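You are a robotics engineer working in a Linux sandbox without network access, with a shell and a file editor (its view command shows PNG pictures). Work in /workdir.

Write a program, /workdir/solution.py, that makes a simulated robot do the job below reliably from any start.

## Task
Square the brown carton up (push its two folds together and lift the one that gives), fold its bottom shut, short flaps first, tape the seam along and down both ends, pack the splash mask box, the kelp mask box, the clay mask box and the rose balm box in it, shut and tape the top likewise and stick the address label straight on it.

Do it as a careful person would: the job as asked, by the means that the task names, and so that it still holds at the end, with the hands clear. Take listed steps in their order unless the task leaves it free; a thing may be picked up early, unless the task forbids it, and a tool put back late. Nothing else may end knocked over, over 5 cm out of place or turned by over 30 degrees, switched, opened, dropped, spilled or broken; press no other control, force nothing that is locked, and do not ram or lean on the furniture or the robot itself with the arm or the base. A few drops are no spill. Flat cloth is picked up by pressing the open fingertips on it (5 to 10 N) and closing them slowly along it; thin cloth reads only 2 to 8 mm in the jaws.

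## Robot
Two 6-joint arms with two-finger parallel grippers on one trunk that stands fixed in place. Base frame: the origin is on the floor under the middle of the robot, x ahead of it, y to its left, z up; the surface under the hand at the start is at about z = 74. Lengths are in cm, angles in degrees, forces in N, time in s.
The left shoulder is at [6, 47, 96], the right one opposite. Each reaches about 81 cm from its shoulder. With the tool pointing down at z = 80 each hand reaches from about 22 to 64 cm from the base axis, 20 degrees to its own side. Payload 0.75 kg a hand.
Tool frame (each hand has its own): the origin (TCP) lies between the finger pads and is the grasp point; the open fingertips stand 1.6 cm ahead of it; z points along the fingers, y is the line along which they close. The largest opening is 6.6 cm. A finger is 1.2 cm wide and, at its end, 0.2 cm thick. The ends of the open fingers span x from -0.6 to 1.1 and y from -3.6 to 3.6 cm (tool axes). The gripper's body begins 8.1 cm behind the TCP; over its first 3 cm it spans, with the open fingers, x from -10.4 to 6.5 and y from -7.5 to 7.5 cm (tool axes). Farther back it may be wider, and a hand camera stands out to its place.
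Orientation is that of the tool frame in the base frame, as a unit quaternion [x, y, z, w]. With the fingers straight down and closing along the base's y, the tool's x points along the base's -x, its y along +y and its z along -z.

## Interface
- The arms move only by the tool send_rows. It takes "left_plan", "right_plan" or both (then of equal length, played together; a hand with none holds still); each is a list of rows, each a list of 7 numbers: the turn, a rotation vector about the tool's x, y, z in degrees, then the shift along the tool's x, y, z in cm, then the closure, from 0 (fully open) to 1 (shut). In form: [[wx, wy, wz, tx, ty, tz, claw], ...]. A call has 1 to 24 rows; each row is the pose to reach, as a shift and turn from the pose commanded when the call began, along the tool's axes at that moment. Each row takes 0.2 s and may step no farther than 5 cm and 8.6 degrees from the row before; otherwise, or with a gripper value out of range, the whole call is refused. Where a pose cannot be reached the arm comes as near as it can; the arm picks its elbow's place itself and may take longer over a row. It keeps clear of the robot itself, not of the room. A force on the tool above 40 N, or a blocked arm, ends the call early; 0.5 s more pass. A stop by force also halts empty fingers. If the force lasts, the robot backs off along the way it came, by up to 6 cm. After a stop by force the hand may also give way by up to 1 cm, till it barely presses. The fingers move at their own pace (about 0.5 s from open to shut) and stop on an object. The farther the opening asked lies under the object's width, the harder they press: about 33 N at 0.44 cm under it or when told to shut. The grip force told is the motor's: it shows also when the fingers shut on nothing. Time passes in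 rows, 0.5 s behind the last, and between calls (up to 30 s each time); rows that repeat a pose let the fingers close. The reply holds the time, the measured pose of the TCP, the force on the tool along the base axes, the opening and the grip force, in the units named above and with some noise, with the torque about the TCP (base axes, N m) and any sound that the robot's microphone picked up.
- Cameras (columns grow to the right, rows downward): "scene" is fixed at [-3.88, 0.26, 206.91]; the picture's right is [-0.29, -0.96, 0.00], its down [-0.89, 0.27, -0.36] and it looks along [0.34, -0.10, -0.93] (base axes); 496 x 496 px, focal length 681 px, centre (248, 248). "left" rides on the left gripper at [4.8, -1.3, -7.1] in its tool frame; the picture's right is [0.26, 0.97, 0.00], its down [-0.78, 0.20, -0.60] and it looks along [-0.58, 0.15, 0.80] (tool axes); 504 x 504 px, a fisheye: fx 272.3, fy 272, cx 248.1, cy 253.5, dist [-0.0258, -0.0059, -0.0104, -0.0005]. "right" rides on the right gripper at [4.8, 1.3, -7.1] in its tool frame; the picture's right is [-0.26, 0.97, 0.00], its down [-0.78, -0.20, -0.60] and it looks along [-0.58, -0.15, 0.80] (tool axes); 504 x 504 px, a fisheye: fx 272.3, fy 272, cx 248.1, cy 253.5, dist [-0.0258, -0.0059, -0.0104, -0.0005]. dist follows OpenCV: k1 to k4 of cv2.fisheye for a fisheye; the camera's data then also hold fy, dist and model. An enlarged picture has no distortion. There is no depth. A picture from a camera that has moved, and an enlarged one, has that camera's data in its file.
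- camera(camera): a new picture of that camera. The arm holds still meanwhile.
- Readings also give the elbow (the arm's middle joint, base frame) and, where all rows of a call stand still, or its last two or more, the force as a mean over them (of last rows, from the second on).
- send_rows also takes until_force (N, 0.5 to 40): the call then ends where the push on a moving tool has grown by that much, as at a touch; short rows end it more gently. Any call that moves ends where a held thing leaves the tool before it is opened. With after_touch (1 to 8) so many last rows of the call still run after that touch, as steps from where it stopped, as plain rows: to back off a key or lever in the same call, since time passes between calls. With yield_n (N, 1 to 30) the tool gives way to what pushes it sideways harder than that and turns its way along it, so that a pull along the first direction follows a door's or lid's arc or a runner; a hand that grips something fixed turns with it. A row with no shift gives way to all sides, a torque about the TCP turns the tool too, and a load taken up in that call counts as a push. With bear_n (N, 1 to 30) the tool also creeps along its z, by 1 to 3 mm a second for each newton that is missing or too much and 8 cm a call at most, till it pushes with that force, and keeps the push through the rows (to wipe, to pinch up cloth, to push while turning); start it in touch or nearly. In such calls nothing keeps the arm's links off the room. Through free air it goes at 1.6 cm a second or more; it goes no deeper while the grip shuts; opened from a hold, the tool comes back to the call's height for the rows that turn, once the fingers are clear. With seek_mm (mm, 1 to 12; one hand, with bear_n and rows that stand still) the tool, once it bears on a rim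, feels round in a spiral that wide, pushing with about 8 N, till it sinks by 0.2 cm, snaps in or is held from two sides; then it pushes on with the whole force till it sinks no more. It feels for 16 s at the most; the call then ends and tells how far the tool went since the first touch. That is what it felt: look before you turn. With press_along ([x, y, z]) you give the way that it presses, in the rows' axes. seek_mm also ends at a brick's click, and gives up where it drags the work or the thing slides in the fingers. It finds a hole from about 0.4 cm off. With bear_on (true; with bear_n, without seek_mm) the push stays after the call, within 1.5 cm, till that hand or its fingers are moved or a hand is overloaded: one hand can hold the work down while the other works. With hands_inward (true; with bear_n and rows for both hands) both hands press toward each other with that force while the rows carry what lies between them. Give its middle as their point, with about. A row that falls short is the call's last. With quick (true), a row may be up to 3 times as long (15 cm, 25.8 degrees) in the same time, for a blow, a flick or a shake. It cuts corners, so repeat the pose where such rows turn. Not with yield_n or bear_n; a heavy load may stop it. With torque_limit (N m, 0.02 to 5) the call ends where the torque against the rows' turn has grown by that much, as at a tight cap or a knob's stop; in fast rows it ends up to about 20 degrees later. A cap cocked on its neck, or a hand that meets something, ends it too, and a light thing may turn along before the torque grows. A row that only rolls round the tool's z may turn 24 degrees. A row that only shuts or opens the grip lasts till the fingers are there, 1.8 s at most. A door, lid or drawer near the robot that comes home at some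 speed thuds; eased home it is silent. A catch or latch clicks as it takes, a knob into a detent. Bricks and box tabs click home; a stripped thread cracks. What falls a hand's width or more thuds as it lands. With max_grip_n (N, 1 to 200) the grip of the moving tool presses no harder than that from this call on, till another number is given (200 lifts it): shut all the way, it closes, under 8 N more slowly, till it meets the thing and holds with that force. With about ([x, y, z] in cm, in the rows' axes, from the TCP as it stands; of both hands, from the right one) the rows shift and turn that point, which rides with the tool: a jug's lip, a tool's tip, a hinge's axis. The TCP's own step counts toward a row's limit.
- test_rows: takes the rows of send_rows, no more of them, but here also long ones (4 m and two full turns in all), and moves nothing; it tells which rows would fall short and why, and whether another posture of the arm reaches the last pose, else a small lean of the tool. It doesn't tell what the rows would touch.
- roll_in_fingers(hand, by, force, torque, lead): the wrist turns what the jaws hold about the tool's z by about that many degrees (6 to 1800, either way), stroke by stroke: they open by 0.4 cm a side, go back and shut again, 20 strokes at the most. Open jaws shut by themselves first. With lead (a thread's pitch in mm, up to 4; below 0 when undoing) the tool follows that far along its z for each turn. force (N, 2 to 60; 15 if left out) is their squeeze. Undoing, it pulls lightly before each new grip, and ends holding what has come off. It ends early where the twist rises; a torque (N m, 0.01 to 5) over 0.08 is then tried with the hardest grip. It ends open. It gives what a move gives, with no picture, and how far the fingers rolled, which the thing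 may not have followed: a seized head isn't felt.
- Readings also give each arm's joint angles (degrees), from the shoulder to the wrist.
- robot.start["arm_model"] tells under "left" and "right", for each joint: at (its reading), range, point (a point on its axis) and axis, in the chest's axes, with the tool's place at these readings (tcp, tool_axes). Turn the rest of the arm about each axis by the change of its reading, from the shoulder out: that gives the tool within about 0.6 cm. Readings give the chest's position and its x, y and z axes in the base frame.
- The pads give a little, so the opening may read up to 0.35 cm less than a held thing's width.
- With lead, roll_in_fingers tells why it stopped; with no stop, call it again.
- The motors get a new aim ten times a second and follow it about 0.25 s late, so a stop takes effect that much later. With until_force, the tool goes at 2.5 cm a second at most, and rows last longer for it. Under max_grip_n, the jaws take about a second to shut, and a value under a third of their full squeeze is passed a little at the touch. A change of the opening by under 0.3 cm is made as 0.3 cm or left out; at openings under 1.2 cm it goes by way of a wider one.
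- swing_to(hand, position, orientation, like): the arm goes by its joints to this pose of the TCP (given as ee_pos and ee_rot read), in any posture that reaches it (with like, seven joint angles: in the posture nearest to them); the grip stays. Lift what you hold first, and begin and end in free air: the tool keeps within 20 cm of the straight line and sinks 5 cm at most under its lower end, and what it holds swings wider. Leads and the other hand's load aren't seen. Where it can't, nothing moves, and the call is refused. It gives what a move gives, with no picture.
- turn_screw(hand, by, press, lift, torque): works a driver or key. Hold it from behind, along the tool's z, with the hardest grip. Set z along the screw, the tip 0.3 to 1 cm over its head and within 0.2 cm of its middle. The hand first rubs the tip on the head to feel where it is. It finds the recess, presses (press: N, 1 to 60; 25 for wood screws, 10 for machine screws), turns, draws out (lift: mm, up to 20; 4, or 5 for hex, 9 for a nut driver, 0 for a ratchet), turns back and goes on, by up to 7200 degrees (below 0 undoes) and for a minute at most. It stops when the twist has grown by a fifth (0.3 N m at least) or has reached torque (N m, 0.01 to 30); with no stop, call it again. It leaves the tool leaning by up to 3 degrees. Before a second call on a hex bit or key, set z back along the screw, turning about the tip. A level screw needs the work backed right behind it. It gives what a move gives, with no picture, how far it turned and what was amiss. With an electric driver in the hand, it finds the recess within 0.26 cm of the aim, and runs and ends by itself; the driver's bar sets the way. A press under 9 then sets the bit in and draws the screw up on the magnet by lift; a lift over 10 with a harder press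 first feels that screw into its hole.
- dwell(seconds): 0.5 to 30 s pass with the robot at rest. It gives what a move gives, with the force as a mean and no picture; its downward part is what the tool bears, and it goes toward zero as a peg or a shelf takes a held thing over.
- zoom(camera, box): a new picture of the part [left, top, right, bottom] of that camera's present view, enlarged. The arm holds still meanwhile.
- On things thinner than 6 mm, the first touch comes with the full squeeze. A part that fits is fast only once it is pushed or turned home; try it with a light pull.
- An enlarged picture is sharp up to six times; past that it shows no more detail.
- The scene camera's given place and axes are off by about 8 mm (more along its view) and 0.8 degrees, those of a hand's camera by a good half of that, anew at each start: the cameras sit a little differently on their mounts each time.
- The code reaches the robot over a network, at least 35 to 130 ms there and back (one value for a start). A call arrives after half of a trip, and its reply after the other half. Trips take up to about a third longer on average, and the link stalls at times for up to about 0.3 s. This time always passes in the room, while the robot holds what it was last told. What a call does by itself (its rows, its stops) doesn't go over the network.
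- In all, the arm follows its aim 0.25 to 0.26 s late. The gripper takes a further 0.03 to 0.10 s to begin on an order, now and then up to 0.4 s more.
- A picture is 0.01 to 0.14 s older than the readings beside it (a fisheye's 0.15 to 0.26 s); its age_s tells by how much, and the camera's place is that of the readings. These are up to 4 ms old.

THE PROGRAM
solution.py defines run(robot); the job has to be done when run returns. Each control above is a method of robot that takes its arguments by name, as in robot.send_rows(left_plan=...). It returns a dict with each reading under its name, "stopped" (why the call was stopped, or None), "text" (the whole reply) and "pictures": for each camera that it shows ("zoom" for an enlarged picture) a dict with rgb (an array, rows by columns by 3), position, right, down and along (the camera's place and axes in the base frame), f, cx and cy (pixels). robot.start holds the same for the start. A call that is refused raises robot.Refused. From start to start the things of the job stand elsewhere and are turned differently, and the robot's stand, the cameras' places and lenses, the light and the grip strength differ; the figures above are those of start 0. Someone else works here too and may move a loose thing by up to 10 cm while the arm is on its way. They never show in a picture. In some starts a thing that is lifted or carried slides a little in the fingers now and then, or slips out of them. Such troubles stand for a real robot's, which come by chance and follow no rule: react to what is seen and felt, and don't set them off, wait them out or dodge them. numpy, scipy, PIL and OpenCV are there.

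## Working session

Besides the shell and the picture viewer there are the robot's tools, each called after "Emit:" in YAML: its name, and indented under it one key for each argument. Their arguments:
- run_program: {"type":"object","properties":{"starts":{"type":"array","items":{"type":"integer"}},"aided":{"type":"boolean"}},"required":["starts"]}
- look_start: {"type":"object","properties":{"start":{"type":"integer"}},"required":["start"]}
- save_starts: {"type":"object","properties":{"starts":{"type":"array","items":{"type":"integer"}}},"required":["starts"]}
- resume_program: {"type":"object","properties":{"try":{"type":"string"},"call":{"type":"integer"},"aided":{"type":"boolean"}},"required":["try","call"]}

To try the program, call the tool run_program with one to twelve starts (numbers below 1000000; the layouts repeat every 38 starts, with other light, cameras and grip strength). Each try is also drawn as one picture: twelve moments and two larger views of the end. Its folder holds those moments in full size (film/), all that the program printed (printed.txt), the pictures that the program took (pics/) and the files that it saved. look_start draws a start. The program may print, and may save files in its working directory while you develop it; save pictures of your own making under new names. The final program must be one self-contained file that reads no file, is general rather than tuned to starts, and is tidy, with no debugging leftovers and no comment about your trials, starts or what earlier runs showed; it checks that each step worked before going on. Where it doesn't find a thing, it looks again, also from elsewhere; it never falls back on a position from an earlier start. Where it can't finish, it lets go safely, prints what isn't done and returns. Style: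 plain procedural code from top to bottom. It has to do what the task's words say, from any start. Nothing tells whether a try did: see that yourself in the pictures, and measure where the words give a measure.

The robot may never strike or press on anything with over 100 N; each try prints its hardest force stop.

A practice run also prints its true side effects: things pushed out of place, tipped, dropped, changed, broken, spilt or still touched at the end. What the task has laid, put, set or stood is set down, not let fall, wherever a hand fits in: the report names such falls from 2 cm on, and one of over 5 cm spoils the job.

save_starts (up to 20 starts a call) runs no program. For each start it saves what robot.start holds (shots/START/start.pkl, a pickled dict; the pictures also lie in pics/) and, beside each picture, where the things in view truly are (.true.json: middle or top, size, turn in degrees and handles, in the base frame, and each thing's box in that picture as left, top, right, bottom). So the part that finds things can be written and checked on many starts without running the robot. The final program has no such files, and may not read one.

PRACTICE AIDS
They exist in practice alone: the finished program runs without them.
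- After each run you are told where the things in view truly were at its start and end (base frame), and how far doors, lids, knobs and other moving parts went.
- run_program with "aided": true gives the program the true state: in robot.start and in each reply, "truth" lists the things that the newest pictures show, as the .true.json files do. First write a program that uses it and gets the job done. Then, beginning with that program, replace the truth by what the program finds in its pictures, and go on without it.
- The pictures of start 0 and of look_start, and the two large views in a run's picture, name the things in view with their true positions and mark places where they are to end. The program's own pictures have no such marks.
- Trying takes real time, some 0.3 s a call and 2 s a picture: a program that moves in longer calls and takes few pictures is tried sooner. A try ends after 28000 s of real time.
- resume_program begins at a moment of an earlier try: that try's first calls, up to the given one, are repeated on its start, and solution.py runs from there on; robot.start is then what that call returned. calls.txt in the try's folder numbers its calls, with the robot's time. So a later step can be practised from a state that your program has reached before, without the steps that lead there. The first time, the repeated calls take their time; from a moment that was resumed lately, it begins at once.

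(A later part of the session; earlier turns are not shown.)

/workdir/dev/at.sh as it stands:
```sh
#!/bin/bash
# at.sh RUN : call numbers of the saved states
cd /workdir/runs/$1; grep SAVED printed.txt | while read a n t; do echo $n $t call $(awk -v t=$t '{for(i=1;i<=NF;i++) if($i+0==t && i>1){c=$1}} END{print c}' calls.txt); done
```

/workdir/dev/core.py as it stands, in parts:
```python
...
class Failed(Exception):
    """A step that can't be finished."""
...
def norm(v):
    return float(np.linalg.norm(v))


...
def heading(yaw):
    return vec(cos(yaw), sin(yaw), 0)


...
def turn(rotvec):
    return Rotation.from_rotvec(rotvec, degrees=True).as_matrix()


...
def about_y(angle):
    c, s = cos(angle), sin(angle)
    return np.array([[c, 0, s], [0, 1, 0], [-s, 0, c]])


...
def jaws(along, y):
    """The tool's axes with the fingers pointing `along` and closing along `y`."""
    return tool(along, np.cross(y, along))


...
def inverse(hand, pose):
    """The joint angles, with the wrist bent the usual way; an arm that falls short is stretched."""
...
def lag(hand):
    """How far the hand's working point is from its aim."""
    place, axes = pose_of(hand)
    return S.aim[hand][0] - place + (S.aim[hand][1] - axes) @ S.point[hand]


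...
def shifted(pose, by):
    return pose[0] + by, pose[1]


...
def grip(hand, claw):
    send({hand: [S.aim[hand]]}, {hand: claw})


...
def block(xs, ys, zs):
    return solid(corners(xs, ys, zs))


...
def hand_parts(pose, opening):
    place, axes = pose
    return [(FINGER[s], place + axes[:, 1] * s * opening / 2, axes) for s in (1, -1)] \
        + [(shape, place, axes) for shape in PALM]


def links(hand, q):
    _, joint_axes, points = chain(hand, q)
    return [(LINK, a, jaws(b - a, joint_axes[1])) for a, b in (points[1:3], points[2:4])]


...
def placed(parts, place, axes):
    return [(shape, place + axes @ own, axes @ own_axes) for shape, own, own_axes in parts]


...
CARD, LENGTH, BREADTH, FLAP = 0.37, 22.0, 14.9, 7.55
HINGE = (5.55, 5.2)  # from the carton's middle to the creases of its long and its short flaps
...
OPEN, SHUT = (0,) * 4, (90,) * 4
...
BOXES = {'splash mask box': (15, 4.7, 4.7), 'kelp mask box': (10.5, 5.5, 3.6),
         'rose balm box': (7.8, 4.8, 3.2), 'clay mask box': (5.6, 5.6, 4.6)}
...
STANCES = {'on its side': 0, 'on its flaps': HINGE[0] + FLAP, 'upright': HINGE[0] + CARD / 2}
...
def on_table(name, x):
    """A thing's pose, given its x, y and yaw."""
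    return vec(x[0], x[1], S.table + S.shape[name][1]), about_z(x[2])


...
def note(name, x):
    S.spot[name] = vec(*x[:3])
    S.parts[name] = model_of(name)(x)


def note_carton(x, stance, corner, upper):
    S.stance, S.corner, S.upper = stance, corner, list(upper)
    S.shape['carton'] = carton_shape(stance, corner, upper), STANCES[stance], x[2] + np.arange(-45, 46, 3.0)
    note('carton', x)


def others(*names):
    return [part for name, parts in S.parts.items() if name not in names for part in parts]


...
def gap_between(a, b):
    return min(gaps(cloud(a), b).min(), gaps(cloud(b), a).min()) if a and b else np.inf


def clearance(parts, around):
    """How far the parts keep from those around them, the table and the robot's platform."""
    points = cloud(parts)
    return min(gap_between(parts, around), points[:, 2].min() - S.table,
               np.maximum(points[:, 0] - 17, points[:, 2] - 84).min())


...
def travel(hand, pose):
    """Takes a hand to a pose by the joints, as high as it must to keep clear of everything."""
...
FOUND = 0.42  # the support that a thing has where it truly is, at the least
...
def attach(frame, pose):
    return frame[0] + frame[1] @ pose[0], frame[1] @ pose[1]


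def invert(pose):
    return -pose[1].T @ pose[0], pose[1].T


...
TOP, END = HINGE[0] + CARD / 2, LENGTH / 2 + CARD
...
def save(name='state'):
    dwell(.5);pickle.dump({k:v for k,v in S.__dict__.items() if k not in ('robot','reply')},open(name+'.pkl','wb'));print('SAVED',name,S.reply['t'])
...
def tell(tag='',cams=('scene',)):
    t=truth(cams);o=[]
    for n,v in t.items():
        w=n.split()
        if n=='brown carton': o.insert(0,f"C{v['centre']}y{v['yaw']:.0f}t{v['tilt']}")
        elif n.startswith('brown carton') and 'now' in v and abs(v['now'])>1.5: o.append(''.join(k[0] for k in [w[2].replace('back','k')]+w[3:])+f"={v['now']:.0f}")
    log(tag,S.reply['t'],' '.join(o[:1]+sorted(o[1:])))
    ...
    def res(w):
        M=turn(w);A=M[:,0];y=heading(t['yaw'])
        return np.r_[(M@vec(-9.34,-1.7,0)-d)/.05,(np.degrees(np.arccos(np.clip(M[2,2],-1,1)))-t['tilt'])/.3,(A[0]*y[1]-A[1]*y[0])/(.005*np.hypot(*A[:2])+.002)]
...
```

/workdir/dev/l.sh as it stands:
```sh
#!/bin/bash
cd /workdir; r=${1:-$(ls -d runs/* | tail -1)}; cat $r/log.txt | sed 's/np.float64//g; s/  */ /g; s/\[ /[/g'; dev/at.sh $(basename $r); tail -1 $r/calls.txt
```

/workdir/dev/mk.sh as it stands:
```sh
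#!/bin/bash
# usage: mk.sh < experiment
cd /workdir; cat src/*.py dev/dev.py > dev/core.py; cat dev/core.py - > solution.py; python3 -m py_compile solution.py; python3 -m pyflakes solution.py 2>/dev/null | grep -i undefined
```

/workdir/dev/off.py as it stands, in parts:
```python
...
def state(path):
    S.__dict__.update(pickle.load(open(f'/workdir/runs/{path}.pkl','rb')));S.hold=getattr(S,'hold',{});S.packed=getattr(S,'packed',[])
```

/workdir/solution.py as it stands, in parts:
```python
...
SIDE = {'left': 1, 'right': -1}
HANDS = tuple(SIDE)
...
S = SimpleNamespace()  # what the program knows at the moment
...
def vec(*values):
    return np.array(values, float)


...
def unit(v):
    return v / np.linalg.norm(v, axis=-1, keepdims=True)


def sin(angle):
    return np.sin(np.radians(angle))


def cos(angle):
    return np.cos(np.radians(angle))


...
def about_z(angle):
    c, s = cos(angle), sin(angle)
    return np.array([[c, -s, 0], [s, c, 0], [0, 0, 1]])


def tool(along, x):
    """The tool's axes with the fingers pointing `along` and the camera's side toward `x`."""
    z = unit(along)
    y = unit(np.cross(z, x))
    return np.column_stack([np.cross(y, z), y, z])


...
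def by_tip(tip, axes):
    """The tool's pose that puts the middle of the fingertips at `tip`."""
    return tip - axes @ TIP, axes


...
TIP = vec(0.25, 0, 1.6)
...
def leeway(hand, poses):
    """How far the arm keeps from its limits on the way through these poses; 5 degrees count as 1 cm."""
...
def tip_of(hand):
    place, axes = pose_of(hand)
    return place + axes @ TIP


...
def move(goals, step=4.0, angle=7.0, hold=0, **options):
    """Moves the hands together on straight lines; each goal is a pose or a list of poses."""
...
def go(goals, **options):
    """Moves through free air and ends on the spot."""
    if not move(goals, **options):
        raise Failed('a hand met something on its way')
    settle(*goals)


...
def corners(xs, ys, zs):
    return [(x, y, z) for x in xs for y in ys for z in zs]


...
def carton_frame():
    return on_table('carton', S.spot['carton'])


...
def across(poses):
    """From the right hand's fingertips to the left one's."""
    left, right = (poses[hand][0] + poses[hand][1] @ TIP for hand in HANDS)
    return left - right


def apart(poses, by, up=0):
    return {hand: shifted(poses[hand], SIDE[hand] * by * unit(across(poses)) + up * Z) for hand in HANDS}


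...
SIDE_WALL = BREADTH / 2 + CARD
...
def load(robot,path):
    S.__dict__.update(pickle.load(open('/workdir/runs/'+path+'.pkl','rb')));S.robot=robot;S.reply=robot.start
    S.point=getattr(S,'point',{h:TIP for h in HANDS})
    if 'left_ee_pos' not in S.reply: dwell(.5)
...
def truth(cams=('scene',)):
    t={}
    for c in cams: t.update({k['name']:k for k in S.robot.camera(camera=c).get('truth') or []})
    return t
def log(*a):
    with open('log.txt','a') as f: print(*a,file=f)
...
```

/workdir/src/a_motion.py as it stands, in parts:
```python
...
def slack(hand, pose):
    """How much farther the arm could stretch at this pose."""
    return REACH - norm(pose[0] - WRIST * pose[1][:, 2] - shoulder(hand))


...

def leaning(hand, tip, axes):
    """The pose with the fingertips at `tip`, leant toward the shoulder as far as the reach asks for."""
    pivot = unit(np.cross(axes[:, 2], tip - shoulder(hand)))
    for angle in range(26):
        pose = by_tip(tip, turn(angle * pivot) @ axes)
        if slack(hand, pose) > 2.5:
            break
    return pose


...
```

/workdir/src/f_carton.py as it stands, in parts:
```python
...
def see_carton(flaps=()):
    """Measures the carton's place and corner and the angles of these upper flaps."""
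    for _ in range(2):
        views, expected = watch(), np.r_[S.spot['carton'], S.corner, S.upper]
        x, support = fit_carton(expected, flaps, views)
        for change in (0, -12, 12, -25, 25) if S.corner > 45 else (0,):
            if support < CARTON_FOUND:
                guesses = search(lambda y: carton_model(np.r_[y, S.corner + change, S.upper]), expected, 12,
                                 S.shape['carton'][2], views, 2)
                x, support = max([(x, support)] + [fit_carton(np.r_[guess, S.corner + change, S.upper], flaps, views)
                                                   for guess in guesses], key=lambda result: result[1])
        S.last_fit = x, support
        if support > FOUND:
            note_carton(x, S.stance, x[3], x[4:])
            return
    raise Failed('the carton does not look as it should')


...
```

```bash
cd /workdir; ls runs/087_*; tail -22 runs/087_*/solution.py 2>/dev/null | cut -c1-220
dev/mk.sh <<'E'
def run(robot):
    load(robot,'089_start24/near');x=S.spot['carton'];F=carton_frame();level=about_z(x[2])
    def P(h,lean,roll,claw):
        o={}
        for hand,s in SIDE.items():
            A=level@tool(vec(0,-s*cos(lean),-sin(lean)),Z)@about_z(roll*s)
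            ends=np.array(corners((-.6,1.1),(-.3-3.3*(1-claw),.3+3.3*(1-claw)),(1.6,)))-TIP
            out=((ends@A.T)@(-s*level[:,1])).max()
            o[hand]=by_tip(vec(*x[:2],S.table+h)+s*(SIDE_WALL+out)*level[:,1],A)
        return o
    for lean,roll,claw,f in ((35,0,0,10),(20,0,0,10),(5,0,0,10),(35,0,1,10),(10,0,1,10),(35,70,1,10),(35,0,0,5)):
        ps=P(14.5,lean,roll,claw)
        if min(leeway(h,[apart(ps,2.5)[h],ps[h]]) for h in HANDS)<0.3: log('no reach',lean,roll);continue
        move(apart(S.aim,2.5));move(apart(ps,3),claws={h:claw for h in HANDS},hold=2);go(apart(ps,.8),step=1);move(apart(ps,-.4),step=.3,hold=1)
        for h in (14.5,17,14.5):
            ps=P(h,lean,roll,claw);move(apart(ps,-.4),.6,hold=2,pushes={hand: -SIDE[hand] * f * unit(across(ps)) for hand in HANDS})
            c=truth()['brown carton']
            log((lean,roll,claw,f),h,c['centre'],c['yaw'],c['tilt'],*[(F[1].T@(tip_of(k)-F[0])).round(1) for k in HANDS],*[(F[1].T@vec(*S.reply[k+'_contact_force'])).round() for k in HANDS])
        move(apart(S.aim,.8),hold=2,pushes={hand:0*Z for hand in HANDS})
E
```

```text
calls.txt
film
film.png
log.txt
pics
printed.txt
solution.py
    d=vec(*t['handles'][0])-vec(*t['centre'])
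    def res(w):
        M=turn(w);A=M[:,0];y=heading(t['yaw'])
        return np.r_[(M@vec(-9.34,-1.7,0)-d)/.05,(np.degrees(np.arccos(np.clip(M[2,2],-1,1)))-t['tilt'])/.3,(A[0]*y[1]-A[1]*y[0])/(.005*np.hypot(*A[:2])+.002)]
    M=turn(least_squares(res,rotvec(held_gun()[1])).x)
    return vec(*t['centre'])+M@vec(3.15,.77,0),M
def where(tag='',cams=('scene','right','left')):
    t={}
    for c in cams:
        t.update(truth((c,)))
        if 'red tape gun' in t and 'brown carton inside top' in t: break
    if 'brown carton inside top' in t: k=t['brown carton inside top'];S.true_frame=vec(*k['centre'][:2],74+STANCES[S.stance]),about_z(carton_frame()[1][0,0]*0+S.spot['carton'][2]+wrap(k['yaw']-S.spot['carton'][2],180))
    if 'red tape gun' not in t: return log(tag,'no truth')
    c,M=true_gun(t['red tape gun']);F=getattr(S,'true_frame',carton_frame());r=F[1].T@(c+M@ROLLER-F[0]);G=F[1].T@M;f=carton_frame()
    log(tag,r.round(1),'L%.0f'%np.degrees(np.arctan2(G[0,0],-G[2,0])),'ax',np.degrees(G[::2,2]).round(),'mine',roller_spot(f).round(1),'F',(f[1].T@vec(*S.reply['right_contact_force'])).round(),'w',width('right'),S.heard[
def run(robot):
    load(robot,'086_start24/near')
    way = overturning_way(S.spot['carton'], vec(40,-9,-42));w=way[0];F=carton_frame()
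    for h in (0,0,.5,1,1.5,2,3,4):
        move(squeeze_poses(w[0]+h*Z,*w[1:]),.5,hold=1,pushes={hand: SIDE[hand] * 10 * heading(w[1]) for hand in HANDS})
        t=truth(('scene','right'));c=t['brown carton'];i=t.get('brown carton inside top',{})
        log(h,c['centre'],c['yaw'],c['tilt'],i.get('centre'),*[(F[1].T@(tip_of(k)-F[0])).round(1) for k in HANDS],*[(F[1].T@vec(*S.reply[k+'_contact_force'])).round() for k in HANDS],width('right'))
```

Emit:
resume_program:
  try: "089_start24"
  call: 595
  aided: true

```text
start 24: the program ran to its end; ended at 920 s after 90 calls; force stops 0; side effects: none; picture: runs/090_start24/film.png
truly, at the start (base frame, cm): brown carton middle [46.2, -3.3, 74.2], turned -90.0 degrees; splash mask box middle [47.6, 17.2, 76.3], turned 78.0 degrees; brown carton inside top [41.2, -3.3, 81.8], turned -90.0 degrees; kelp mask box middle [65.0, 14.0, 75.8], turned 129.0 degrees; clay mask box middle [46.6, 33.3, 76.3], turned -170.0 degrees; rose balm box middle [32.3, 23.3, 75.6], turned 86.0 degrees; address label middle [57.7, 27.8, 81.5], turned -90.0 degrees; brown carton front bottom flap middle [36.8, -3.3, 74.2], turned to 0.0 degrees (shut 90.0, open 0.0); brown carton back bottom flap middle [36.8, -18.2, 75.1], turned to 0.0 degrees (shut 90.0, open 0.0); brown carton left bottom flap middle [37.2, 0.3, 74.8], turned to 0.0 degrees (shut 90.0, open 0.0); brown carton back wall middle [46.2, -18.2, 75.1], turned to 178.0 degrees (shut 90.0, open 0.0); brown carton left wall middle [46.2, 0.3, 74.8], turned to 2.0 degrees (shut 90.0, open 0.0); label feeder middle [60.3, 27.7, 77.7], turned -90.0 degrees; small pink bowl middle [38.2, 51.7, 75.8], turned -90.0 degrees; brown carton front top flap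 middle [55.6, -3.3, 74.2], turned to 0.0 degrees (shut 90.0, open 0.0); brown carton left top flap middle [55.2, 0.3, 74.8], turned to 0.0 degrees (shut 90.0, open 0.0)
truly, at the end (base frame, cm): brown carton middle [38.3, -12.9, 87.1], turned -10.0 degrees; splash mask box middle [37.9, 32.1, 76.3], turned 121.0 degrees; brown carton inside top [39.6, -5.3, 92.1], turned -10.0 degrees; kelp mask box middle [65.0, 14.0, 75.8], turned 129.0 degrees; clay mask box middle [46.6, 33.3, 76.3], turned -170.0 degrees; rose balm box middle [32.3, 23.3, 75.6], turned 86.0 degrees; address label middle [57.7, 27.8, 81.5], turned -90.0 degrees; brown carton back wall middle [41.6, 2.1, 87.1], turned to 92.6 degrees (shut 90.0, open 0.0); brown carton front bottom flap middle [38.9, -9.1, 92.7], turned to 90.1 degrees (shut 90.0, open 0.0); brown carton back bottom flap middle [40.9, -1.6, 92.7], turned to 89.9 degrees (shut 90.0, open 0.0); brown carton back top flap middle [41.6, 2.1, 77.8], turned to 1.2 degrees (shut 90.0, open 0.0); brown carton front top flap middle [38.3, -12.9, 77.8], turned to 0.2 degrees (shut 90.0, open 0.0); brown carton right bottom flap middle [47.2, -6.5, 92.3], turned to 91.0 degrees (shut 90.0, open 0.0); brown carton left bottom flap middle [32.6, -4.3, 92.3], turned to 91.1 degrees (shut 90.0, open 0.0); brown carton right wall middle [51.0, -7.3, 87.1], turned to 87.4 degrees (shut 90.0, open 0.0); brown carton left wall middle [28.9, -3.4, 87.1], turned to 87.4 degrees (shut 90.0, open 0.0)
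truly, parts that move: brown carton front bottom flap turns from 90 (shut) to 0 (open) degrees: 0 at the start, 0 to 90.2 on the way, 90.1 at the end; brown carton back bottom flap turns from 90 (shut) to 0 (open) degrees: 0 at the start, 0 to 90.3 on the way, 89.9 at the end; brown carton left bottom flap turns from 90 (shut) to 0 (open) degrees: 0 at the start, 0 to 91.2 on the way, 91.1 at the end; brown carton back wall turns from 90 (shut) to 0 (open) degrees: 178 at the start, 92.6 to 178 on the way, 92.6 at the end; brown carton left wall turns from 90 (shut) to 0 (open) degrees: 2 at the start, 2 to 87.4 on the way, 87.4 at the end; brown carton front top flap turns from 90 (shut) to 0 (open) degrees: 0 at the start, 0 to 0.2 on the way, 0.2 at the end; brown carton left top flap turns from 90 (shut) to 0 (open) degrees: 0 at the start, 0 to 0 on the way, -0 at the end; brown carton right bottom flap turns from 90 (shut) to 0 (open) degrees: 91.3 at the start, 91 to 91.3 on the way, 91 at the end
```

```bash
cd /workdir; dev/l.sh | cut -c1-200
```

```text
(35, 0, 0, 10) 14.5 [39.3, -13.1, 87.1] -10.0 90 [0.2 8.2 1.2] [0.5 -8.2 1.2] [-3. 15. 0.] [-1. -16. 1.]
(35, 0, 0, 10) 17 [39.3, -13.1, 87.1] -10.0 90 [0. 8.3 3.6] [0.4 -8.2 3.9] [-1. 13. -1.] [-1. -13. -1.]
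(35, 0, 0, 10) 14.5 [39.3, -13.1, 87.1] -10.0 90 [0.3 8.2 1.4] [0.3 -8.2 1.2] [0. 12. 1.] [0. -12. 1.]
(20, 0, 0, 10) 14.5 [39.3, -13.0, 87.1] -10.0 90 [0.4 8.1 1.6] [0.4 -8.1 1. ] [-3. 15. 1.] [-1. -16. 2.]
(20, 0, 0, 10) 17 [39.3, -13.0, 87.1] -10.0 90 [0.4 8.1 4. ] [0.2 -8. 3.7] [-0. 14. -1.] [-1. -14. -2.]
(20, 0, 0, 10) 14.5 [39.3, -13.0, 87.1] -10.0 90 [0.5 8.2 1.7] [0.3 -8. 1.2] [-1. 15. 1.] [-1. -13. 2.]
(5, 0, 0, 10) 14.5 [39.7, -13.1, 87.1] -10.0 90 [0.5 8. 1.5] [0.4 -7.9 1.4] [-3. 16. 3.] [-0. -17. 3.]
(5, 0, 0, 10) 17 [39.4, -13.2, 89.5] -10.0 92 [0.2 7.9 3.4] [0.2 -7.9 3.8] [2. 11. -3.] [3. -11. -2.]
(5, 0, 0, 10) 14.5 [39.4, -13.1, 87.1] -10.0 90 [0.2 7.9 1.5] [0.2 -7.9 1.4] [-4. 16. 2.] [-1. -16. 2.]
(35, 0, 1, 10) 14.5 [39.0, -12.9, 87.1] -10.0 90 [0.4 8.4 1.2] [0.3 -8.1 1.2] [-4. 16. 0.] [-1. -15. 1.]
(35, 0, 1, 10) 17 [39.0, -12.9, 87.2] -10.0 90 [0.2 8.4 3.6] [0.2 -8.1 3.8] [-0. 13. -2.] [0. -14. -2.]
(35, 0, 1, 10) 14.5 [38.9, -12.9, 87.1] -10.0 90 [0.4 8.3 1.5] [0. -8.1 1.2] [1. 11. 1.] [0. -11. 1.]
(10, 0, 1, 10) 14.5 [39.5, -13.0, 87.1] -10.0 90 [0.5 8. 1.4] [0.6 -7.9 1.4] [-4. 15. 2.] [-2. -16. 3.]
(10, 0, 1, 10) 17 [39.0, -13.0, 89.6] -11.0 92 [0.2 8. 3.3] [0.2 -7.9 3.8] [4. 10. -2.] [2. -10. -2.]
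(10, 0, 1, 10) 14.5 [39.1, -13.0, 87.1] -11.0 90 [0.3 8. 1.5] [0.3 -7.9 1.4] [-4. 15. 1.] [-2. -16. 2.]
(35, 70, 1, 10) 14.5 [38.7, -12.8, 87.2] -10.0 90 [0.3 8.2 1.2] [0.4 -7.9 1.4] [-2. 14. 1.] [-0. -15. 2.]
(35, 70, 1, 10) 17 [38.6, -12.9, 89.7] -9.0 92 [-0. 8.1 3.3] [0.2 -7.9 4. ] [-0. 12. -3.] [0. -11. -1.]
(35, 70, 1, 10) 14.5 [38.4, -12.9, 87.1] -10.0 90 [0.2 8.1 1.5] [0.1 -8. 1.4] [0. 13. 2.] [-1. -15. 4.]
(35, 0, 0, 5) 14.5 [38.3, -12.8, 87.1] -10.0 90 [0.3 8.3 1.3] [0.3 -8.2 1.3] [-2. 10. 0.] [-2. -11. 1.]
(35, 0, 0, 5) 17 [38.3, -12.8, 87.1] -10.0 90 [0.1 8.4 3.7] [0.1 -8.2 4. ] [-1. 7. -3.] [0. -7. -1.]
(35, 0, 0, 5) 14.5 [38.3, -12.8, 87.1] -10.0 90 [0.3 8.3 1.4] [0.1 -8.1 1.3] [0. 7. 2.] [0. -7. 2.]
685 919.5 s send_rows
```

```bash
cd /workdir
cat > /tmp/r1.py <<'E'
exec(open('/workdir/dev/off.py').read())
S.table=74
def P(x,h,roll,axis,lean):
    # axis: yaw of direction from right hand to left hand
    a=heading(axis[0]);half=axis[1]
    o={}
    for hand,s in SIDE.items():
        A=tool(-s*cos(lean)*a-sin(lean)*Z,Z)@about_z(roll*s)
        o[hand]=by_tip(vec(*x[:2],74+h)+s*half*a,A)
    return o
for name,off,half in (('long',90,7.9),('ends',180,11.5)):
  for sign in (1,-1):
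    print(name,sign)
    for xy in ((38,-10.5),(42.5,-10.5),(38,-8),(42.5,-8),(40,-2)):
        row=[]
        for yaw in (-60,-50,-42,-34,-26,-18,-10,0):
            ax=(yaw+off,half);x=vec(*xy,yaw)
            way=[P(x,12,0,ax,8),P(x,19,0,ax,8)]+[P(x,19,sign*r,ax,8) for r in range(30,181,30)]+[P(x,7,sign*180,ax,8)]
            row.append('%5.1f/%5.1f'%tuple(leeway(h,[apart(way[0],2)[h]]+[w[h] for w in way]+[apart(way[-1],2)[h]]) for h in HANDS))
        print(xy,*row)
E
python3 /tmp/r1.py
```

```text
long 1
(38, -10.5) -12.8/-10.0  -7.7/-10.0  -3.5/-10.0  -2.3/-10.0   0.3/-10.0   1.7/-10.0   2.8/ -0.1   3.7/  1.8
(42.5, -10.5) -16.4/-10.0 -11.5/-10.0  -7.3/-10.0  -3.1/-10.0  -1.9/-10.0   0.4/ -0.0   1.8/  1.4   2.9/  3.3
(38, -8) -11.4/-10.0  -6.4/-10.0  -2.5/-10.0  -1.1/-10.0   0.9/-10.0   2.2/-10.0   3.1/  0.1   3.5/  1.9
(42.5, -8) -15.1/-10.0 -10.2/-10.0  -6.1/-10.0  -2.5/-10.0  -0.9/ -0.8   0.9/  0.2   2.2/  1.5   3.3/  3.4
(40, -2) -10.0/-10.0  -5.2/-10.0  -2.5/-10.0  -0.5/ -1.0   1.3/ -0.7   2.5/  0.0   3.4/  1.2   3.4/  3.0
long -1
(38, -10.5) -10.0/-10.0 -10.0/-10.0 -10.0/-10.0 -10.0/-10.0 -10.0/-10.0 -10.0/-10.0 -10.0/-10.0 -10.0/-10.0
(42.5, -10.5) -10.0/-10.0 -10.0/-10.0 -10.0/-10.0 -10.0/-10.0 -10.0/-10.0 -10.0/-10.0 -10.0/-10.0 -10.0/-10.0
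(38, -8) -10.0/-10.0 -10.0/-10.0 -10.0/-10.0 -10.0/-10.0 -10.0/-10.0 -10.0/-10.0 -10.0/-10.0 -10.0/-10.0
(42.5, -8) -10.0/ -0.8 -10.0/-10.0 -10.0/-10.0 -10.0/-10.0 -10.0/-10.0 -10.0/-10.0 -10.0/-10.0 -10.0/-10.0
(40, -2) -10.0/  0.5 -10.0/ -0.6 -10.0/ -0.9 -10.0/-10.0 -10.0/-10.0 -10.0/-10.0 -10.0/-10.0 -10.0/-10.0
ends 1
(38, -10.5) -10.0/  2.0 -10.0/  0.0 -10.0/ -2.5 -10.0/ -3.7 -10.0/ -7.2 -10.0/-10.4 -10.0/-13.3 -10.0/-16.5
(42.5, -10.5)  -0.7/  0.5 -10.0/ -2.5 -10.0/ -4.3 -10.0/ -8.0 -10.0/-11.4 -10.0/-14.6 -10.0/-17.4 -10.0/-20.4
(38, -8)  -1.0/  1.9 -10.0/ -0.2 -10.0/ -2.6 -10.0/ -4.4 -10.0/ -8.1 -10.0/-11.4 -10.0/-14.4 -10.0/-17.7
(42.5, -8)  -0.7/  0.3 -10.0/ -2.5 -10.0/ -4.8 -10.0/ -8.7 -10.0/-12.2 -10.0/-15.5 -10.0/-18.4 -10.0/-21.6
(40, -2)  -1.0/  0.8 -10.0/ -2.5 -10.0/ -4.2 -10.0/ -8.3 -10.0/-12.1 -10.0/-15.7 -10.0/-18.9 -10.0/-22.5
ends -1
(38, -10.5)  -0.9/-10.0   0.1/-10.0   1.3/-10.0   2.9/-10.0   3.6/-10.0   2.6/-10.0   1.4/-10.0  -1.3/-10.0
(42.5, -10.5) -10.0/-10.0  -0.1/-10.0   1.2/-10.0   2.7/-10.0   3.5/-10.0   2.6/-10.0   1.3/-10.0  -1.3/-10.0
(38, -8) -10.0/-10.0  -0.3/-10.0   0.7/-10.0   2.2/-10.0   3.9/-10.0   3.2/-10.0   2.1/-10.0   0.1/-10.0
(42.5, -8) -10.0/-10.0  -0.4/-10.0   0.6/-10.0   2.0/-10.0   3.7/-10.0   3.2/-10.0   2.1/-10.0   0.1/-10.0
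(40, -2) -10.0/-10.0  -1.0/-10.0  -0.5/-10.0   0.5/-10.0   1.9/-10.0   3.6/-10.0   3.5/-10.0   2.2/-10.0
```

```bash
cd /workdir; cat > src/i_over.py <<'E'


# ---------------------------------------------------------------- the carton between both hands

SIDE_WALL = BREADTH / 2 + CARD


def across(poses):
    """From the right hand's fingertips to the left one's."""
    left, right = (poses[hand][0] + poses[hand][1] @ TIP for hand in HANDS)
    return left - right


def apart(poses, by, up=0):
    return {hand: shifted(poses[hand], SIDE[hand] * by * unit(across(poses)) + up * Z) for hand in HANDS}


def hug(steps, claw, force):
    """Takes the carton between the fingertips through these pairs of poses. False if it slipped."""
    for hand in HANDS:
        grip(hand, claw)
        travel(hand, apart(steps[0], 3, 6)[hand])
    go(apart(steps[0], 2.5))
    go(apart(steps[0], 0.8), step=1)
    move(apart(steps[0], -0.4), step=0.3, hold=1)
    for k, poses in enumerate(steps):
        held = move(apart(poses, -0.4), 1.5, 6, hold=3 * (k in (0, len(steps) - 1)),
                    pushes={hand: -SIDE[hand] * force * unit(across(poses)) for hand in HANDS}) \
            and norm(tip_of('left') - tip_of('right')) > norm(across(poses)) - 2
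        if k%3==0 or not held or k==len(steps)-1: log(k,'span %.1f'%(norm(tip_of('left') - tip_of('right'))-norm(across(poses))),lag('left'),lag('right'));tell()
        if not held:
            break
    move(apart(S.aim, 0.4), hold=2, pushes={hand: 0 * Z for hand in HANDS})
    move({hand: [apart(S.aim, 2.5, up)[hand] for up in (0, 8)] for hand in HANDS}, step=2)
    return held


def sliding_way(start, end):
    """Pairs of poses with the shut fingertips on two opposite walls, and the arms' leeway on them."""
    n = 1 + int(norm((end - start) * vec(1, 1, 0.2)) / 4)
    frames = [on_table('carton', start + (end - start) * k / n) for k in range(n + 1)]
    around, results = others('carton'), []
    for wall in (SIDE_WALL * Y, -END * X):
        best = {}
        for hand, s in SIDE.items():
            inward = -s * unit(wall)
            holds_ = [by_tip(s * wall + 2.5 * Z - 0.15 * inward, jaws(turn(spin * inward) @ (inward - 0.85 * Z), side * inward))
                      for spin in (0, 25, -25, 50, -50) for side in (1, -1)]
            ways = [[attach(frame, hold) for frame in frames] for hold in holds_]
            rooms = [min(3, leeway(hand, [shifted(way[0], 8 * Z), *way, shifted(way[-1], 8 * Z)]) - 0.5,
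                         *(clearance(hand_parts(pose, 0), around) for pose in (way[0], way[-1]))) for way in ways]
            best[hand] = max(zip(rooms, ways), key=lambda pair: pair[0])
        results.append(([dict(zip(HANDS, pair)) for pair in zip(*(best[hand][1] for hand in HANDS))],
                        min(best[hand][0] for hand in HANDS)))
    return max(results, key=lambda result: result[1])


def slide_carton(x):
    """Slides the standing carton to x, y and yaw."""
    steps, room = sliding_way(S.spot['carton'], x)
    log('slide room %.1f' % room, across(steps[0]))
    if room < 0:
        raise Failed('the carton is out of reach')
    hug(steps, 1, 8)
    note('carton', x)
    see_carton()


def side_poses(x, height, roll):
    """The open fingertips on the long walls, with the carton rolled over its end."""
    level, lean = about_z(x[2]), 7 * cos(roll)
    return {hand: by_tip(vec(*x[:2], S.table + height) + s * SIDE_WALL * level[:, 1],
                         level @ about_y(-roll) @ tool(vec(0, -s * cos(lean), -sin(lean)), Z))
            for hand, s in SIDE.items()}


def overturning_way(x):
    low, last = STANCES['on its flaps'] - 1.8, STANCES['upright'] + 1.8
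    return [side_poses(x, height, 0) for height in (low, low + 2, low + 7)] \
        + [side_poses(x, 24, roll) for roll in range(0, 181, 15)] \
        + [side_poses(x, height, 180) for height in (18, 12, last + 2, last + 0.7, last - 0.3)]


def turn_over():
    """Lifts the carton off its flaps, rolls it over and stands it on its bottom."""
    if not hug(overturning_way(S.spot['carton']), 0, 10):
        raise Failed('the carton slipped from between the hands')
    note_carton(S.spot['carton'], 'upright', S.corner, OPEN)
    see_carton(flaps=range(4))
E
sed -i 's/        if support > FOUND:\n            note_carton/XX/' src/f_carton.py
python3 - <<'E'
s=open('/workdir/src/f_carton.py').read()
s=s.replace("        if support > FOUND:\n            note_carton","        if support > 0.34:\n            note_carton")
open('/workdir/src/f_carton.py','w').write(s)
E
cat > /tmp/r2.py <<'E'
exec(open('/workdir/dev/off.py').read())
state('084_start24/end');S.reply={'left_width':0,'right_width':0}
print(S.spot)
for x in (38,40,42.5,45):
  for y in (-10,-5,0):
    row=[]
    for yaw in (-15,-10,-5,0,5):
        way=overturning_way(vec(x,y,yaw))
        row.append('%5.1f/%5.1f'%tuple(leeway(h,[apart(way[0],3,6)[h],apart(way[0],2.5)[h]]+[w[h] for w in way]+[apart(way[-1],2.5)[h],apart(way[-1],2.5,8)[h]]) for h in HANDS))
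    print(x,y,*row)
way=overturning_way(vec(41,-5,-3))
for w in (way[0],way[-1]):
    print([clearance(hand_parts(w[h],6.6)+links(h,inverse(h,w[h])),others('carton')) for h in HANDS],[inverse(h,w[h]).round() for h in HANDS])
t=time.time();st,room=sliding_way(S.spot['carton'],vec(41,-5,-3));print(room,time.time()-t,across(st[0]),[st[0][h][1][:,2] for h in HANDS])
E
python3 /tmp/r2.py
```

```text
{'carton': array([ 40.4 ,  -9.24, -46.26]), 'feeder': array([ 60.35,  27.45, -90.74]), 'gun': array([ 51.19, -43.36,   9.65]), 'splash mask box': array([ 38.  ,  32.07, 119.83]), 'kelp mask box': array([ 64.95,  13.66, 127.6 ]), 'rose balm box': array([32.28, 23.29, 85.68]), 'clay mask box': array([46.7 , 33.09, 98.99])}
38 -10   2.1/-10.0   2.7/ -0.2   3.2/  0.7   3.6/  1.7   2.6/  2.6
38 -5   2.8/ -0.6   3.3/  0.2   3.8/  1.1   3.0/  2.0   2.0/  3.0
38 0   3.3/ -0.0   3.8/  0.7   3.4/  1.5   2.5/  2.5   1.5/  3.4
40 -10   1.6/ -0.4   2.3/  0.4   2.8/  1.4   3.3/  2.4   3.1/  3.3
40 -5   2.4/ -0.0   3.0/  0.8   3.4/  1.7   3.6/  2.6   2.6/  3.6
40 0   2.9/  0.4   3.4/  1.2   3.9/  2.1   3.1/  3.1   2.1/  3.9
42.5 -10   1.0/  0.4   1.7/  1.3   2.4/  2.2   2.9/  3.2   3.3/  4.0
42.5 -5   1.8/  0.7   2.4/  1.5   3.0/  2.5   3.5/  3.5   3.3/  3.8
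42.5 0   2.4/  1.0   3.0/  1.9   3.5/  2.8   3.9/  3.9   2.8/  3.5
45 -10   0.1/  1.2   1.1/  2.1   1.8/  3.1   2.4/  4.0   2.9/  3.6
45 -5   1.1/  1.4   1.9/  2.3   2.5/  3.3   3.0/  3.8   3.5/  3.4
45 0   1.7/  1.7   2.4/  2.6   3.0/  3.6   3.5/  3.5   3.6/  3.0
[np.float64(1.8993291817093194), np.float64(1.8993291817093194)] [array([ 32.,  47.,  98., 111.,  68.,  32.]), array([ 21.,  40., 116., 109.,  74.,  22.])]
[np.float64(0.4650544058107524), np.float64(2.079662905526007)] [array([  32.,   53.,   96.,  112.,   69., -151.]), array([  21.,   47.,  114.,  111.,   76., -162.])]
0.3214616448450258 0.13813090324401855 [11.52 11.02  0.  ] [array([-0.21, -0.89, -0.42]), array([ 0.21,  0.89, -0.42])]
```

```bash
cd /workdir; dev/mk.sh <<'E'
def run(robot):
    load(robot,'084_start24/end')
    slide_carton(vec(41,-5,-3));save('slid')
    turn_over();save('over')
E
```

```text
(no output)
```

Emit:
resume_program:
  try: "084_start24"
  call: 548
  aided: true

```text
start 24: the program ran to its end; ended at 879 s after 90 calls; force stops 0; side effects: none; picture: runs/091_start24/film.png
truly, at the start (base frame, cm): brown carton middle [46.2, -3.3, 74.2], turned -90.0 degrees; splash mask box middle [47.6, 17.2, 76.3], turned 78.0 degrees; brown carton inside top [41.2, -3.3, 81.8], turned -90.0 degrees; kelp mask box middle [65.0, 14.0, 75.8], turned 129.0 degrees; clay mask box middle [46.6, 33.3, 76.3], turned -170.0 degrees; rose balm box middle [32.3, 23.3, 75.6], turned 86.0 degrees; address label middle [57.7, 27.8, 81.5], turned -90.0 degrees; brown carton front bottom flap middle [36.8, -3.3, 74.2], turned to 0.0 degrees (shut 90.0, open 0.0); brown carton back bottom flap middle [36.8, -18.2, 75.1], turned to 0.0 degrees (shut 90.0, open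 0.0); brown carton left bottom flap middle [37.2, 0.3, 74.8], turned to 0.0 degrees (shut 90.0, open 0.0); brown carton back wall middle [46.2, -18.2, 75.1], turned to 178.0 degrees (shut 90.0, open 0.0); brown carton left wall middle [46.2, 0.3, 74.8], turned to 2.0 degrees (shut 90.0, open 0.0); label feeder middle [60.3, 27.7, 77.7], turned -90.0 degrees; small pink bowl middle [38.2, 51.7, 75.8], turned -90.0 degrees; brown carton front top flap middle [55.6, -3.3, 74.2], turned to 0.0 degrees (shut 90.0, open 0.0); brown carton left top flap middle [55.2, 0.3, 74.8], turned to 0.0 degrees (shut 90.0, open 0.0)
truly, at the end (base frame, cm): brown carton middle [41.8, -12.5, 79.7], turned 179.0 degrees; splash mask box middle [37.9, 32.1, 76.3], turned 121.0 degrees; brown carton inside top [42.0, -4.8, 74.8], turned 179.0 degrees; kelp mask box middle [65.0, 14.0, 75.8], turned 129.0 degrees; clay mask box middle [46.6, 33.3, 76.3], turned -170.0 degrees; rose balm box middle [32.3, 23.3, 75.6], turned 86.0 degrees; address label middle [57.7, 27.8, 81.5], turned -90.0 degrees; brown carton back top flap middle [41.6, 2.8, 89.1], turned to 0.9 degrees (shut 90.0, open 0.0); brown carton front top flap middle [41.8, -12.4, 89.1], turned to 0.9 degrees (shut 90.0, open 0.0); brown carton right top flap middle [30.5, -4.5, 88.7], turned to 0.0 degrees (shut 90.0, open 0.0); brown carton back wall middle [41.6, 2.9, 79.7], turned to 92.6 degrees (shut 90.0, open 0.0); brown carton right wall middle [30.5, -4.5, 79.7], turned to 87.4 degrees (shut 90.0, open 0.0); brown carton right bottom flap middle [34.3, -4.5, 74.6], turned to 89.9 degrees (shut 90.0, open 0.0); brown carton back bottom flap middle [41.5, -0.9, 74.2], turned to 90.1 degrees (shut 90.0, open 0.0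); brown carton front bottom flap middle [41.9, -8.7, 74.2], turned to 90.2 degrees (shut 90.0, open 0.0); brown carton left top flap middle [52.9, -5.0, 88.7], turned to -0.0 degrees (shut 90.0, open 0.0)
truly, parts that move: brown carton front bottom flap turns from 90 (shut) to 0 (open) degrees: 0 at the start, 0 to 90.3 on the way, 90.2 at the end; brown carton back bottom flap turns from 90 (shut) to 0 (open) degrees: 0 at the start, 0 to 90.3 on the way, 90.1 at the end; brown carton left bottom flap turns from 90 (shut) to 0 (open) degrees: 0 at the start, 0 to 91.4 on the way, 89.9 at the end; brown carton back wall turns from 90 (shut) to 0 (open) degrees: 178 at the start, 92.6 to 178 on the way, 92.6 at the end; brown carton left wall turns from 90 (shut) to 0 (open) degrees: 2 at the start, 2 to 87.4 on the way, 87.4 at the end; brown carton front top flap turns from 90 (shut) to 0 (open) degrees: 0 at the start, 0 to 1.1 on the way, 0.9 at the end; brown carton left top flap turns from 90 (shut) to 0 (open) degrees: 0 at the start, 0 to 0 on the way, -0 at the end; brown carton right bottom flap turns from 90 (shut) to 0 (open) degrees: 91.4 at the start, 89.9 to 91.4 on the way, 89.9 at the end
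SAVED slid 808.5
SAVED over 878.5
```

```bash
cd /workdir; dev/l.sh | cut -c1-200
```

```text
slide room 0.3 [11.52 11.02 0. ]
0 span -0.0 [-0.52 -0.61 0.11] [0.11 -0.12 0.19]
 767.6 C[35.1, -14.0, 87.2]y-46t90 fbf=90 kbf=90 kw=93 lbf=91 lw=87 rbf=91 rw=87
3 span -0.1 [-0.16 -0.45 -0.06] [-0.47 0.24 -0.07]
 772.1 C[41.1, -12.4, 87.4]y-1t90 fbf=90 kbf=90 kw=93 lbf=91 lw=87 rbf=91 rw=87
see 791.9 [41.24 -4.94 -1.8 ] corner 87.5 [90. 90. 90. 90.] 0.41
 true 791.9 C[40.9, -12.5, 87.1]y-1t90 fbf=90 kbf=90 kw=93 lbf=91 lw=87 rbf=91
0 span 0.2 [-0.5 -0.55 -0.01] [-0.38 0.44 0.11]
 833.4 C[41.3, -12.4, 87.1]y-1t90 fbf=90 kbf=90 kw=93 lbf=91 lw=87 rbf=91 rw=87
3 span 0.2 [-0.16 -0.63 0.75] [0.01 0.38 0.04]
 837.5 C[40.9, -12.3, 99.8]y-1t93 fbf=90 kbf=90 kw=93 lbf=91 lw=87 rbf=91 rw=87
6 span 0.2 [-0.29 -0.53 0.31] [0.08 0.43 0.31]
 841.3 C[39.5, -12.4, 98.8]y-1t90 fbf=90 kbf=90 kw=93 lbf=91 lw=87 rbf=91 rw=87
9 span 0.1 [-0.25 -0.55 0.09] [-0.02 0.34 0.24]
 845.3 C[39.3, -12.4, 97.4]y8t90 fbf=90 kbf=90 kw=93 lbf=90 lw=87 rbf=90 rw=87
12 span 0.1 [-0.12 -0.41 0.2 ] [-0.25 0.54 0.05]
 849.2 C[40.3, -12.6, 96.3]y179t91 fbf=90 kbf=90 kw=93 lbf=90 lw=87 rbf=90 rw=87
15 span 0.2 [-0.21 -0.54 0.39] [-0.04 0.45 0.28]
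 853.1 C[41.5, -12.5, 95.7]y179t91 fbf=90 kbf=90 kw=93 lbf=90 lw=87 rbf=90 rw=87
18 span 0.1 [-0.23 -0.5 0.31] [-0.06 0.42 0.23]
 857.1 C[41.7, -12.5, 81.3]y179t91 fbf=90 kbf=90 kw=93 lbf=90 lw=87 rbf=90 rw=87
20 span 0.1 [-0.43 -0.41 -0.68] [-0.31 0.47 -0.4 ]
 859.5 C[41.9, -12.5, 79.7]y179t90 fbf=90 kbf=90 kw=93 lbf=90 lw=87 rbf=90 rw=87
see 875.9 [41.47 -5. -1.78] corner 92.4 [1. -0. -0. 2.] 0.60
 true 875.9 C[41.8, -12.5, 79.7]y179t90 fbf=90 kbf=90 kw=93 rbf=90 rw=87
slid 808.5 call 582
over 878.5 call 638
638 878.5 s dwell
```

```bash
cd /workdir
cat > src/j_pack.py <<'E'


# ---------------------------------------------------------------- packing

FLOOR = 2 * CARD
THICK = [block((-size / 2, size / 2), (-5, CARD / 2), heights)
         for size, heights in ((LENGTH, (-HINGE[0], HINGE[0])), (BREADTH, (-HINGE[1], HINGE[1])))] * 2 \
    + [block((-size / 2, size / 2), (-5, CARD / 2), (0, FLAP)) for size in (LENGTH, BREADTH)] * 2


def slots(name):
    """Places for a box: along and across the carton, the height it stands at, its turn and its roll on
    the way in. The first two go side by side on the floor, the others on top of them."""
    place, axes = carton_frame()
    inside = [(axes.T @ (vec(*S.spot[other][:2], 0) - place), BOXES[other]) for other in S.packed[:2]]
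    if len(inside) < 2:
        rows = [-np.sign(inside[0][0][1])] if inside else [1, -1]
        ways = ((2.2, 10), (2.7, 14), (3.2, 17)) if inside else ((4.2, 17), (4.6, 20))
        return [(u, row * n, FLOOR, 0, row * roll) for row in rows for n, roll in ways for u in (0, 1.5, -1.5, 3, -3)]
    return [(u, at[1] - np.sign(at[1]) * inward, FLOOR + size[2], yaw, np.sign(at[1]) * roll)
            for at, size in inside for u in (0, 1.5, -1.5, 3, -3, 4.5, -4.5) if abs(u - at[0]) < size[0] / 2 - 1.8
            for inward in (0, size[1] / 2 - 1.8) for yaw, roll in ((0, 0), (0, 10), (90, 0))]


def packing_way(name, hand, slot, hold):
    """The hand's poses from over the carton down to the slot; the box lands on its inner edge."""
    u, n, level, yaw, roll = slot
    edge = vec(0, np.sign(roll) * BOXES[name][1] / 2, BOXES[name][2] / 2)
    box = vec(u, n, level + 0.3 - STANCES['upright'] + edge[2]) - edge + turn(roll * X) @ edge
    last = attach(carton_frame(), attach((box, turn(roll * X) @ about_z(yaw)), hold))
    inward = carton_frame()[1] @ turn(roll * X) @ -Z
    tip = last[0] + last[1] @ TIP - 4 * inward
    return [leaning(hand, tip + up * Z, last[1], 1) for up in (15.5 - level, 8 - level / 2, 0)] + [last]


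def packing_room(name, hand, way, hold):
    """How far the hand, opened a little, and the box keep from the carton and the boxes in it."""
    shell = [(shape, *part[1:]) for shape, part in zip(THICK, S.parts['carton'])]
    boxes = [part for other in S.packed for part in S.parts[other]]
    return min(min(gap_between(hand_parts(pose, BOXES[name][1] + 0.5), shell + boxes) + 0.5,
                   gap_between(placed(S.shape[name][0], *attach(pose, invert(hold))), shell + boxes * (k < 3)))
               for k, pose in enumerate(way))


def plan_packing(name, pickable):
    """The hand, grip and slot that leave the most room, of the grips that `pickable` lets pass."""
    results = []
    for hand in HANDS:
        for hold in filter(lambda hold: pickable(hand, hold), box_grips(name, (0, 8), (1.7,))):
            for slot in slots(name):
                way = packing_way(name, hand, slot, hold)
                if slack(hand, way[-1]) > 0.6 and leeway(hand, way) > 0.5:
                    results.append((packing_room(name, hand, way, hold), hand, hold, slot))
    return max(results, key=lambda result: result[0], default=None)
E
python3 - <<'E'
s=open('/workdir/src/a_motion.py').read()
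s=s.replace("def leaning(hand, tip, axes):","def leaning(hand, tip, axes, spare=2.5):").replace("if slack(hand, pose) > 2.5:","if slack(hand, pose) > spare:")
open('/workdir/src/a_motion.py','w').write(s)
E
cat > /tmp/r3.py <<'E'
exec(open('/workdir/dev/off.py').read())
state('091_start24/over');S.reply={'left_width':0,'right_width':0}
def box_grips(name,tilts,dips):
    length, breadth, height = BOXES[name]
    return [by_tip((height / 2 - dip) * Z, about_z(yaw) @ about_y(tilt*a) @ tool(-Z, X)) for tilt in tilts for a in ((1,-1) if tilt else (1,)) for dip in dips for yaw in (0,180)]
for hands in (('left',),('right',)):
  note_carton(vec(40,-2,-25),'upright',90,(-40,0,-40,0));S.packed=[]
  for name in ('splash mask box','kelp mask box','clay mask box','rose balm box'):
    t=time.time();r=plan_packing(name,lambda h,g:h in hands)
    if r is None: print(name,None);break
    u,n,level,yaw,roll=r[3];F=carton_frame()
    print(name,'%.2f'%r[0],r[1],r[2][1][:,2],r[2][1][:,0],np.round(r[3],1),'%.1fs'%(time.time()-t))
    S.shape[name]=(S.shape[name][0],level+BOXES[name][2]/2,None);note(name,vec(*(F[0]+F[1]@vec(u,n,0))[:2],S.spot['carton'][2]+yaw));S.packed.append(name)
E
python3 /tmp/r3.py
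```

```text
splash mask box 0.71 left [ 0.  0. -1.] [1. 0. 0.] [  1.5  -4.6   0.7   0.  -20. ] 0.3s
kelp mask box -0.36 left [ 0.14  0.   -0.99] [0.99 0.   0.14] [ 1.5  2.2  0.7  0.  10. ] 0.1s
clay mask box 2.73 left [ 0.  0. -1.] [1. 0. 0.] [ 0.   1.3  4.3 90.   0. ] 0.6s
rose balm box -0.30 left [-0.14  0.   -0.99] [ 0.99  0.   -0.14] [ 0.   2.2  4.3 90.   0. ] 0.7s
splash mask box 0.71 right [ 0.  0. -1.] [-1.  0.  0.] [-1.5  4.6  0.7  0.  20. ] 0.3s
kelp mask box -0.29 right [ 0.14  0.   -0.99] [0.99 0.   0.14] [  1.5  -2.2   0.7   0.  -10. ] 0.3s
clay mask box 2.73 right [ 0.  0. -1.] [-1.  0.  0.] [ 0.  -1.3  4.3 90.  -0. ] 1.1s
rose balm box 0.01 right [ 0.  0. -1.] [-1.  0.  0.] [-4.5  4.1  5.4  0.  10. ] 1.2s
```

```bash
cd /workdir; cat > /tmp/r4.py <<'E'
exec(open('/workdir/dev/off.py').read())
state('091_start24/over');S.reply={'left_width':0,'right_width':0}
note_carton(vec(40,-2,-25),'upright',90,(-40,0,-40,0));F=carton_frame()
name='splash mask box';S.shape[name]=(S.shape[name][0],FLOOR+2.35,None)
shell = [(shape, *part[1:]) for shape, part in zip(THICK, S.parts['carton'])]
for sn in (4.6,5.0):
  note(name,vec(*(F[0]+F[1]@vec(-1.5,sn,0))[:2],-25))
  for dip in (1.7,1.3):
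    for up in (0,.5):
      k='kelp mask box';hold=by_tip((1.8-dip)*Z,tool(-Z,X));res=[]
      for n in np.arange(1.4,3.8,.2):
        for roll in range(4,22,2):
            pose=packing_way(k,'right',(1.5,-n,FLOOR+up,0,-roll),hold)[-1];H=hand_parts(pose,6.0)
            g=[gap_between(H[:2],shell)+.5,gap_between(H[:2],S.parts[name])+.5,gap_between(H[2:3],shell)+.3,gap_between(H[3:],shell)+.3]
            res.append((min(g),n,roll,np.round(g,2)))
      b=max(res,key=lambda r:r[0]);print(sn,dip,up,'%.2f n %.1f roll %d'%b[:3],b[3])
E
python3 /tmp/r4.py
```

```text
4.6 1.7 0 0.03 n 1.8 roll 10 [0.53 0.03 0.18 2.15]
4.6 1.7 0.5 0.15 n 3.6 roll 16 [0.2  0.15 0.74 2.15]
4.6 1.3 0 0.03 n 3.4 roll 14 [0.15 0.03 0.89 2.15]
4.6 1.3 0.5 0.34 n 3.6 roll 16 [0.38 0.34 0.78 2.15]
5.0 1.7 0 0.09 n 3.6 roll 16 [0.18 0.09 0.7  2.15]
5.0 1.7 0.5 0.29 n 3.4 roll 16 [0.39 0.29 0.65 2.15]
5.0 1.3 0 0.28 n 3.6 roll 16 [0.3  0.28 0.63 2.15]
5.0 1.3 0.5 0.48 n 3.4 roll 16 [0.58 0.48 0.65 2.15]
```

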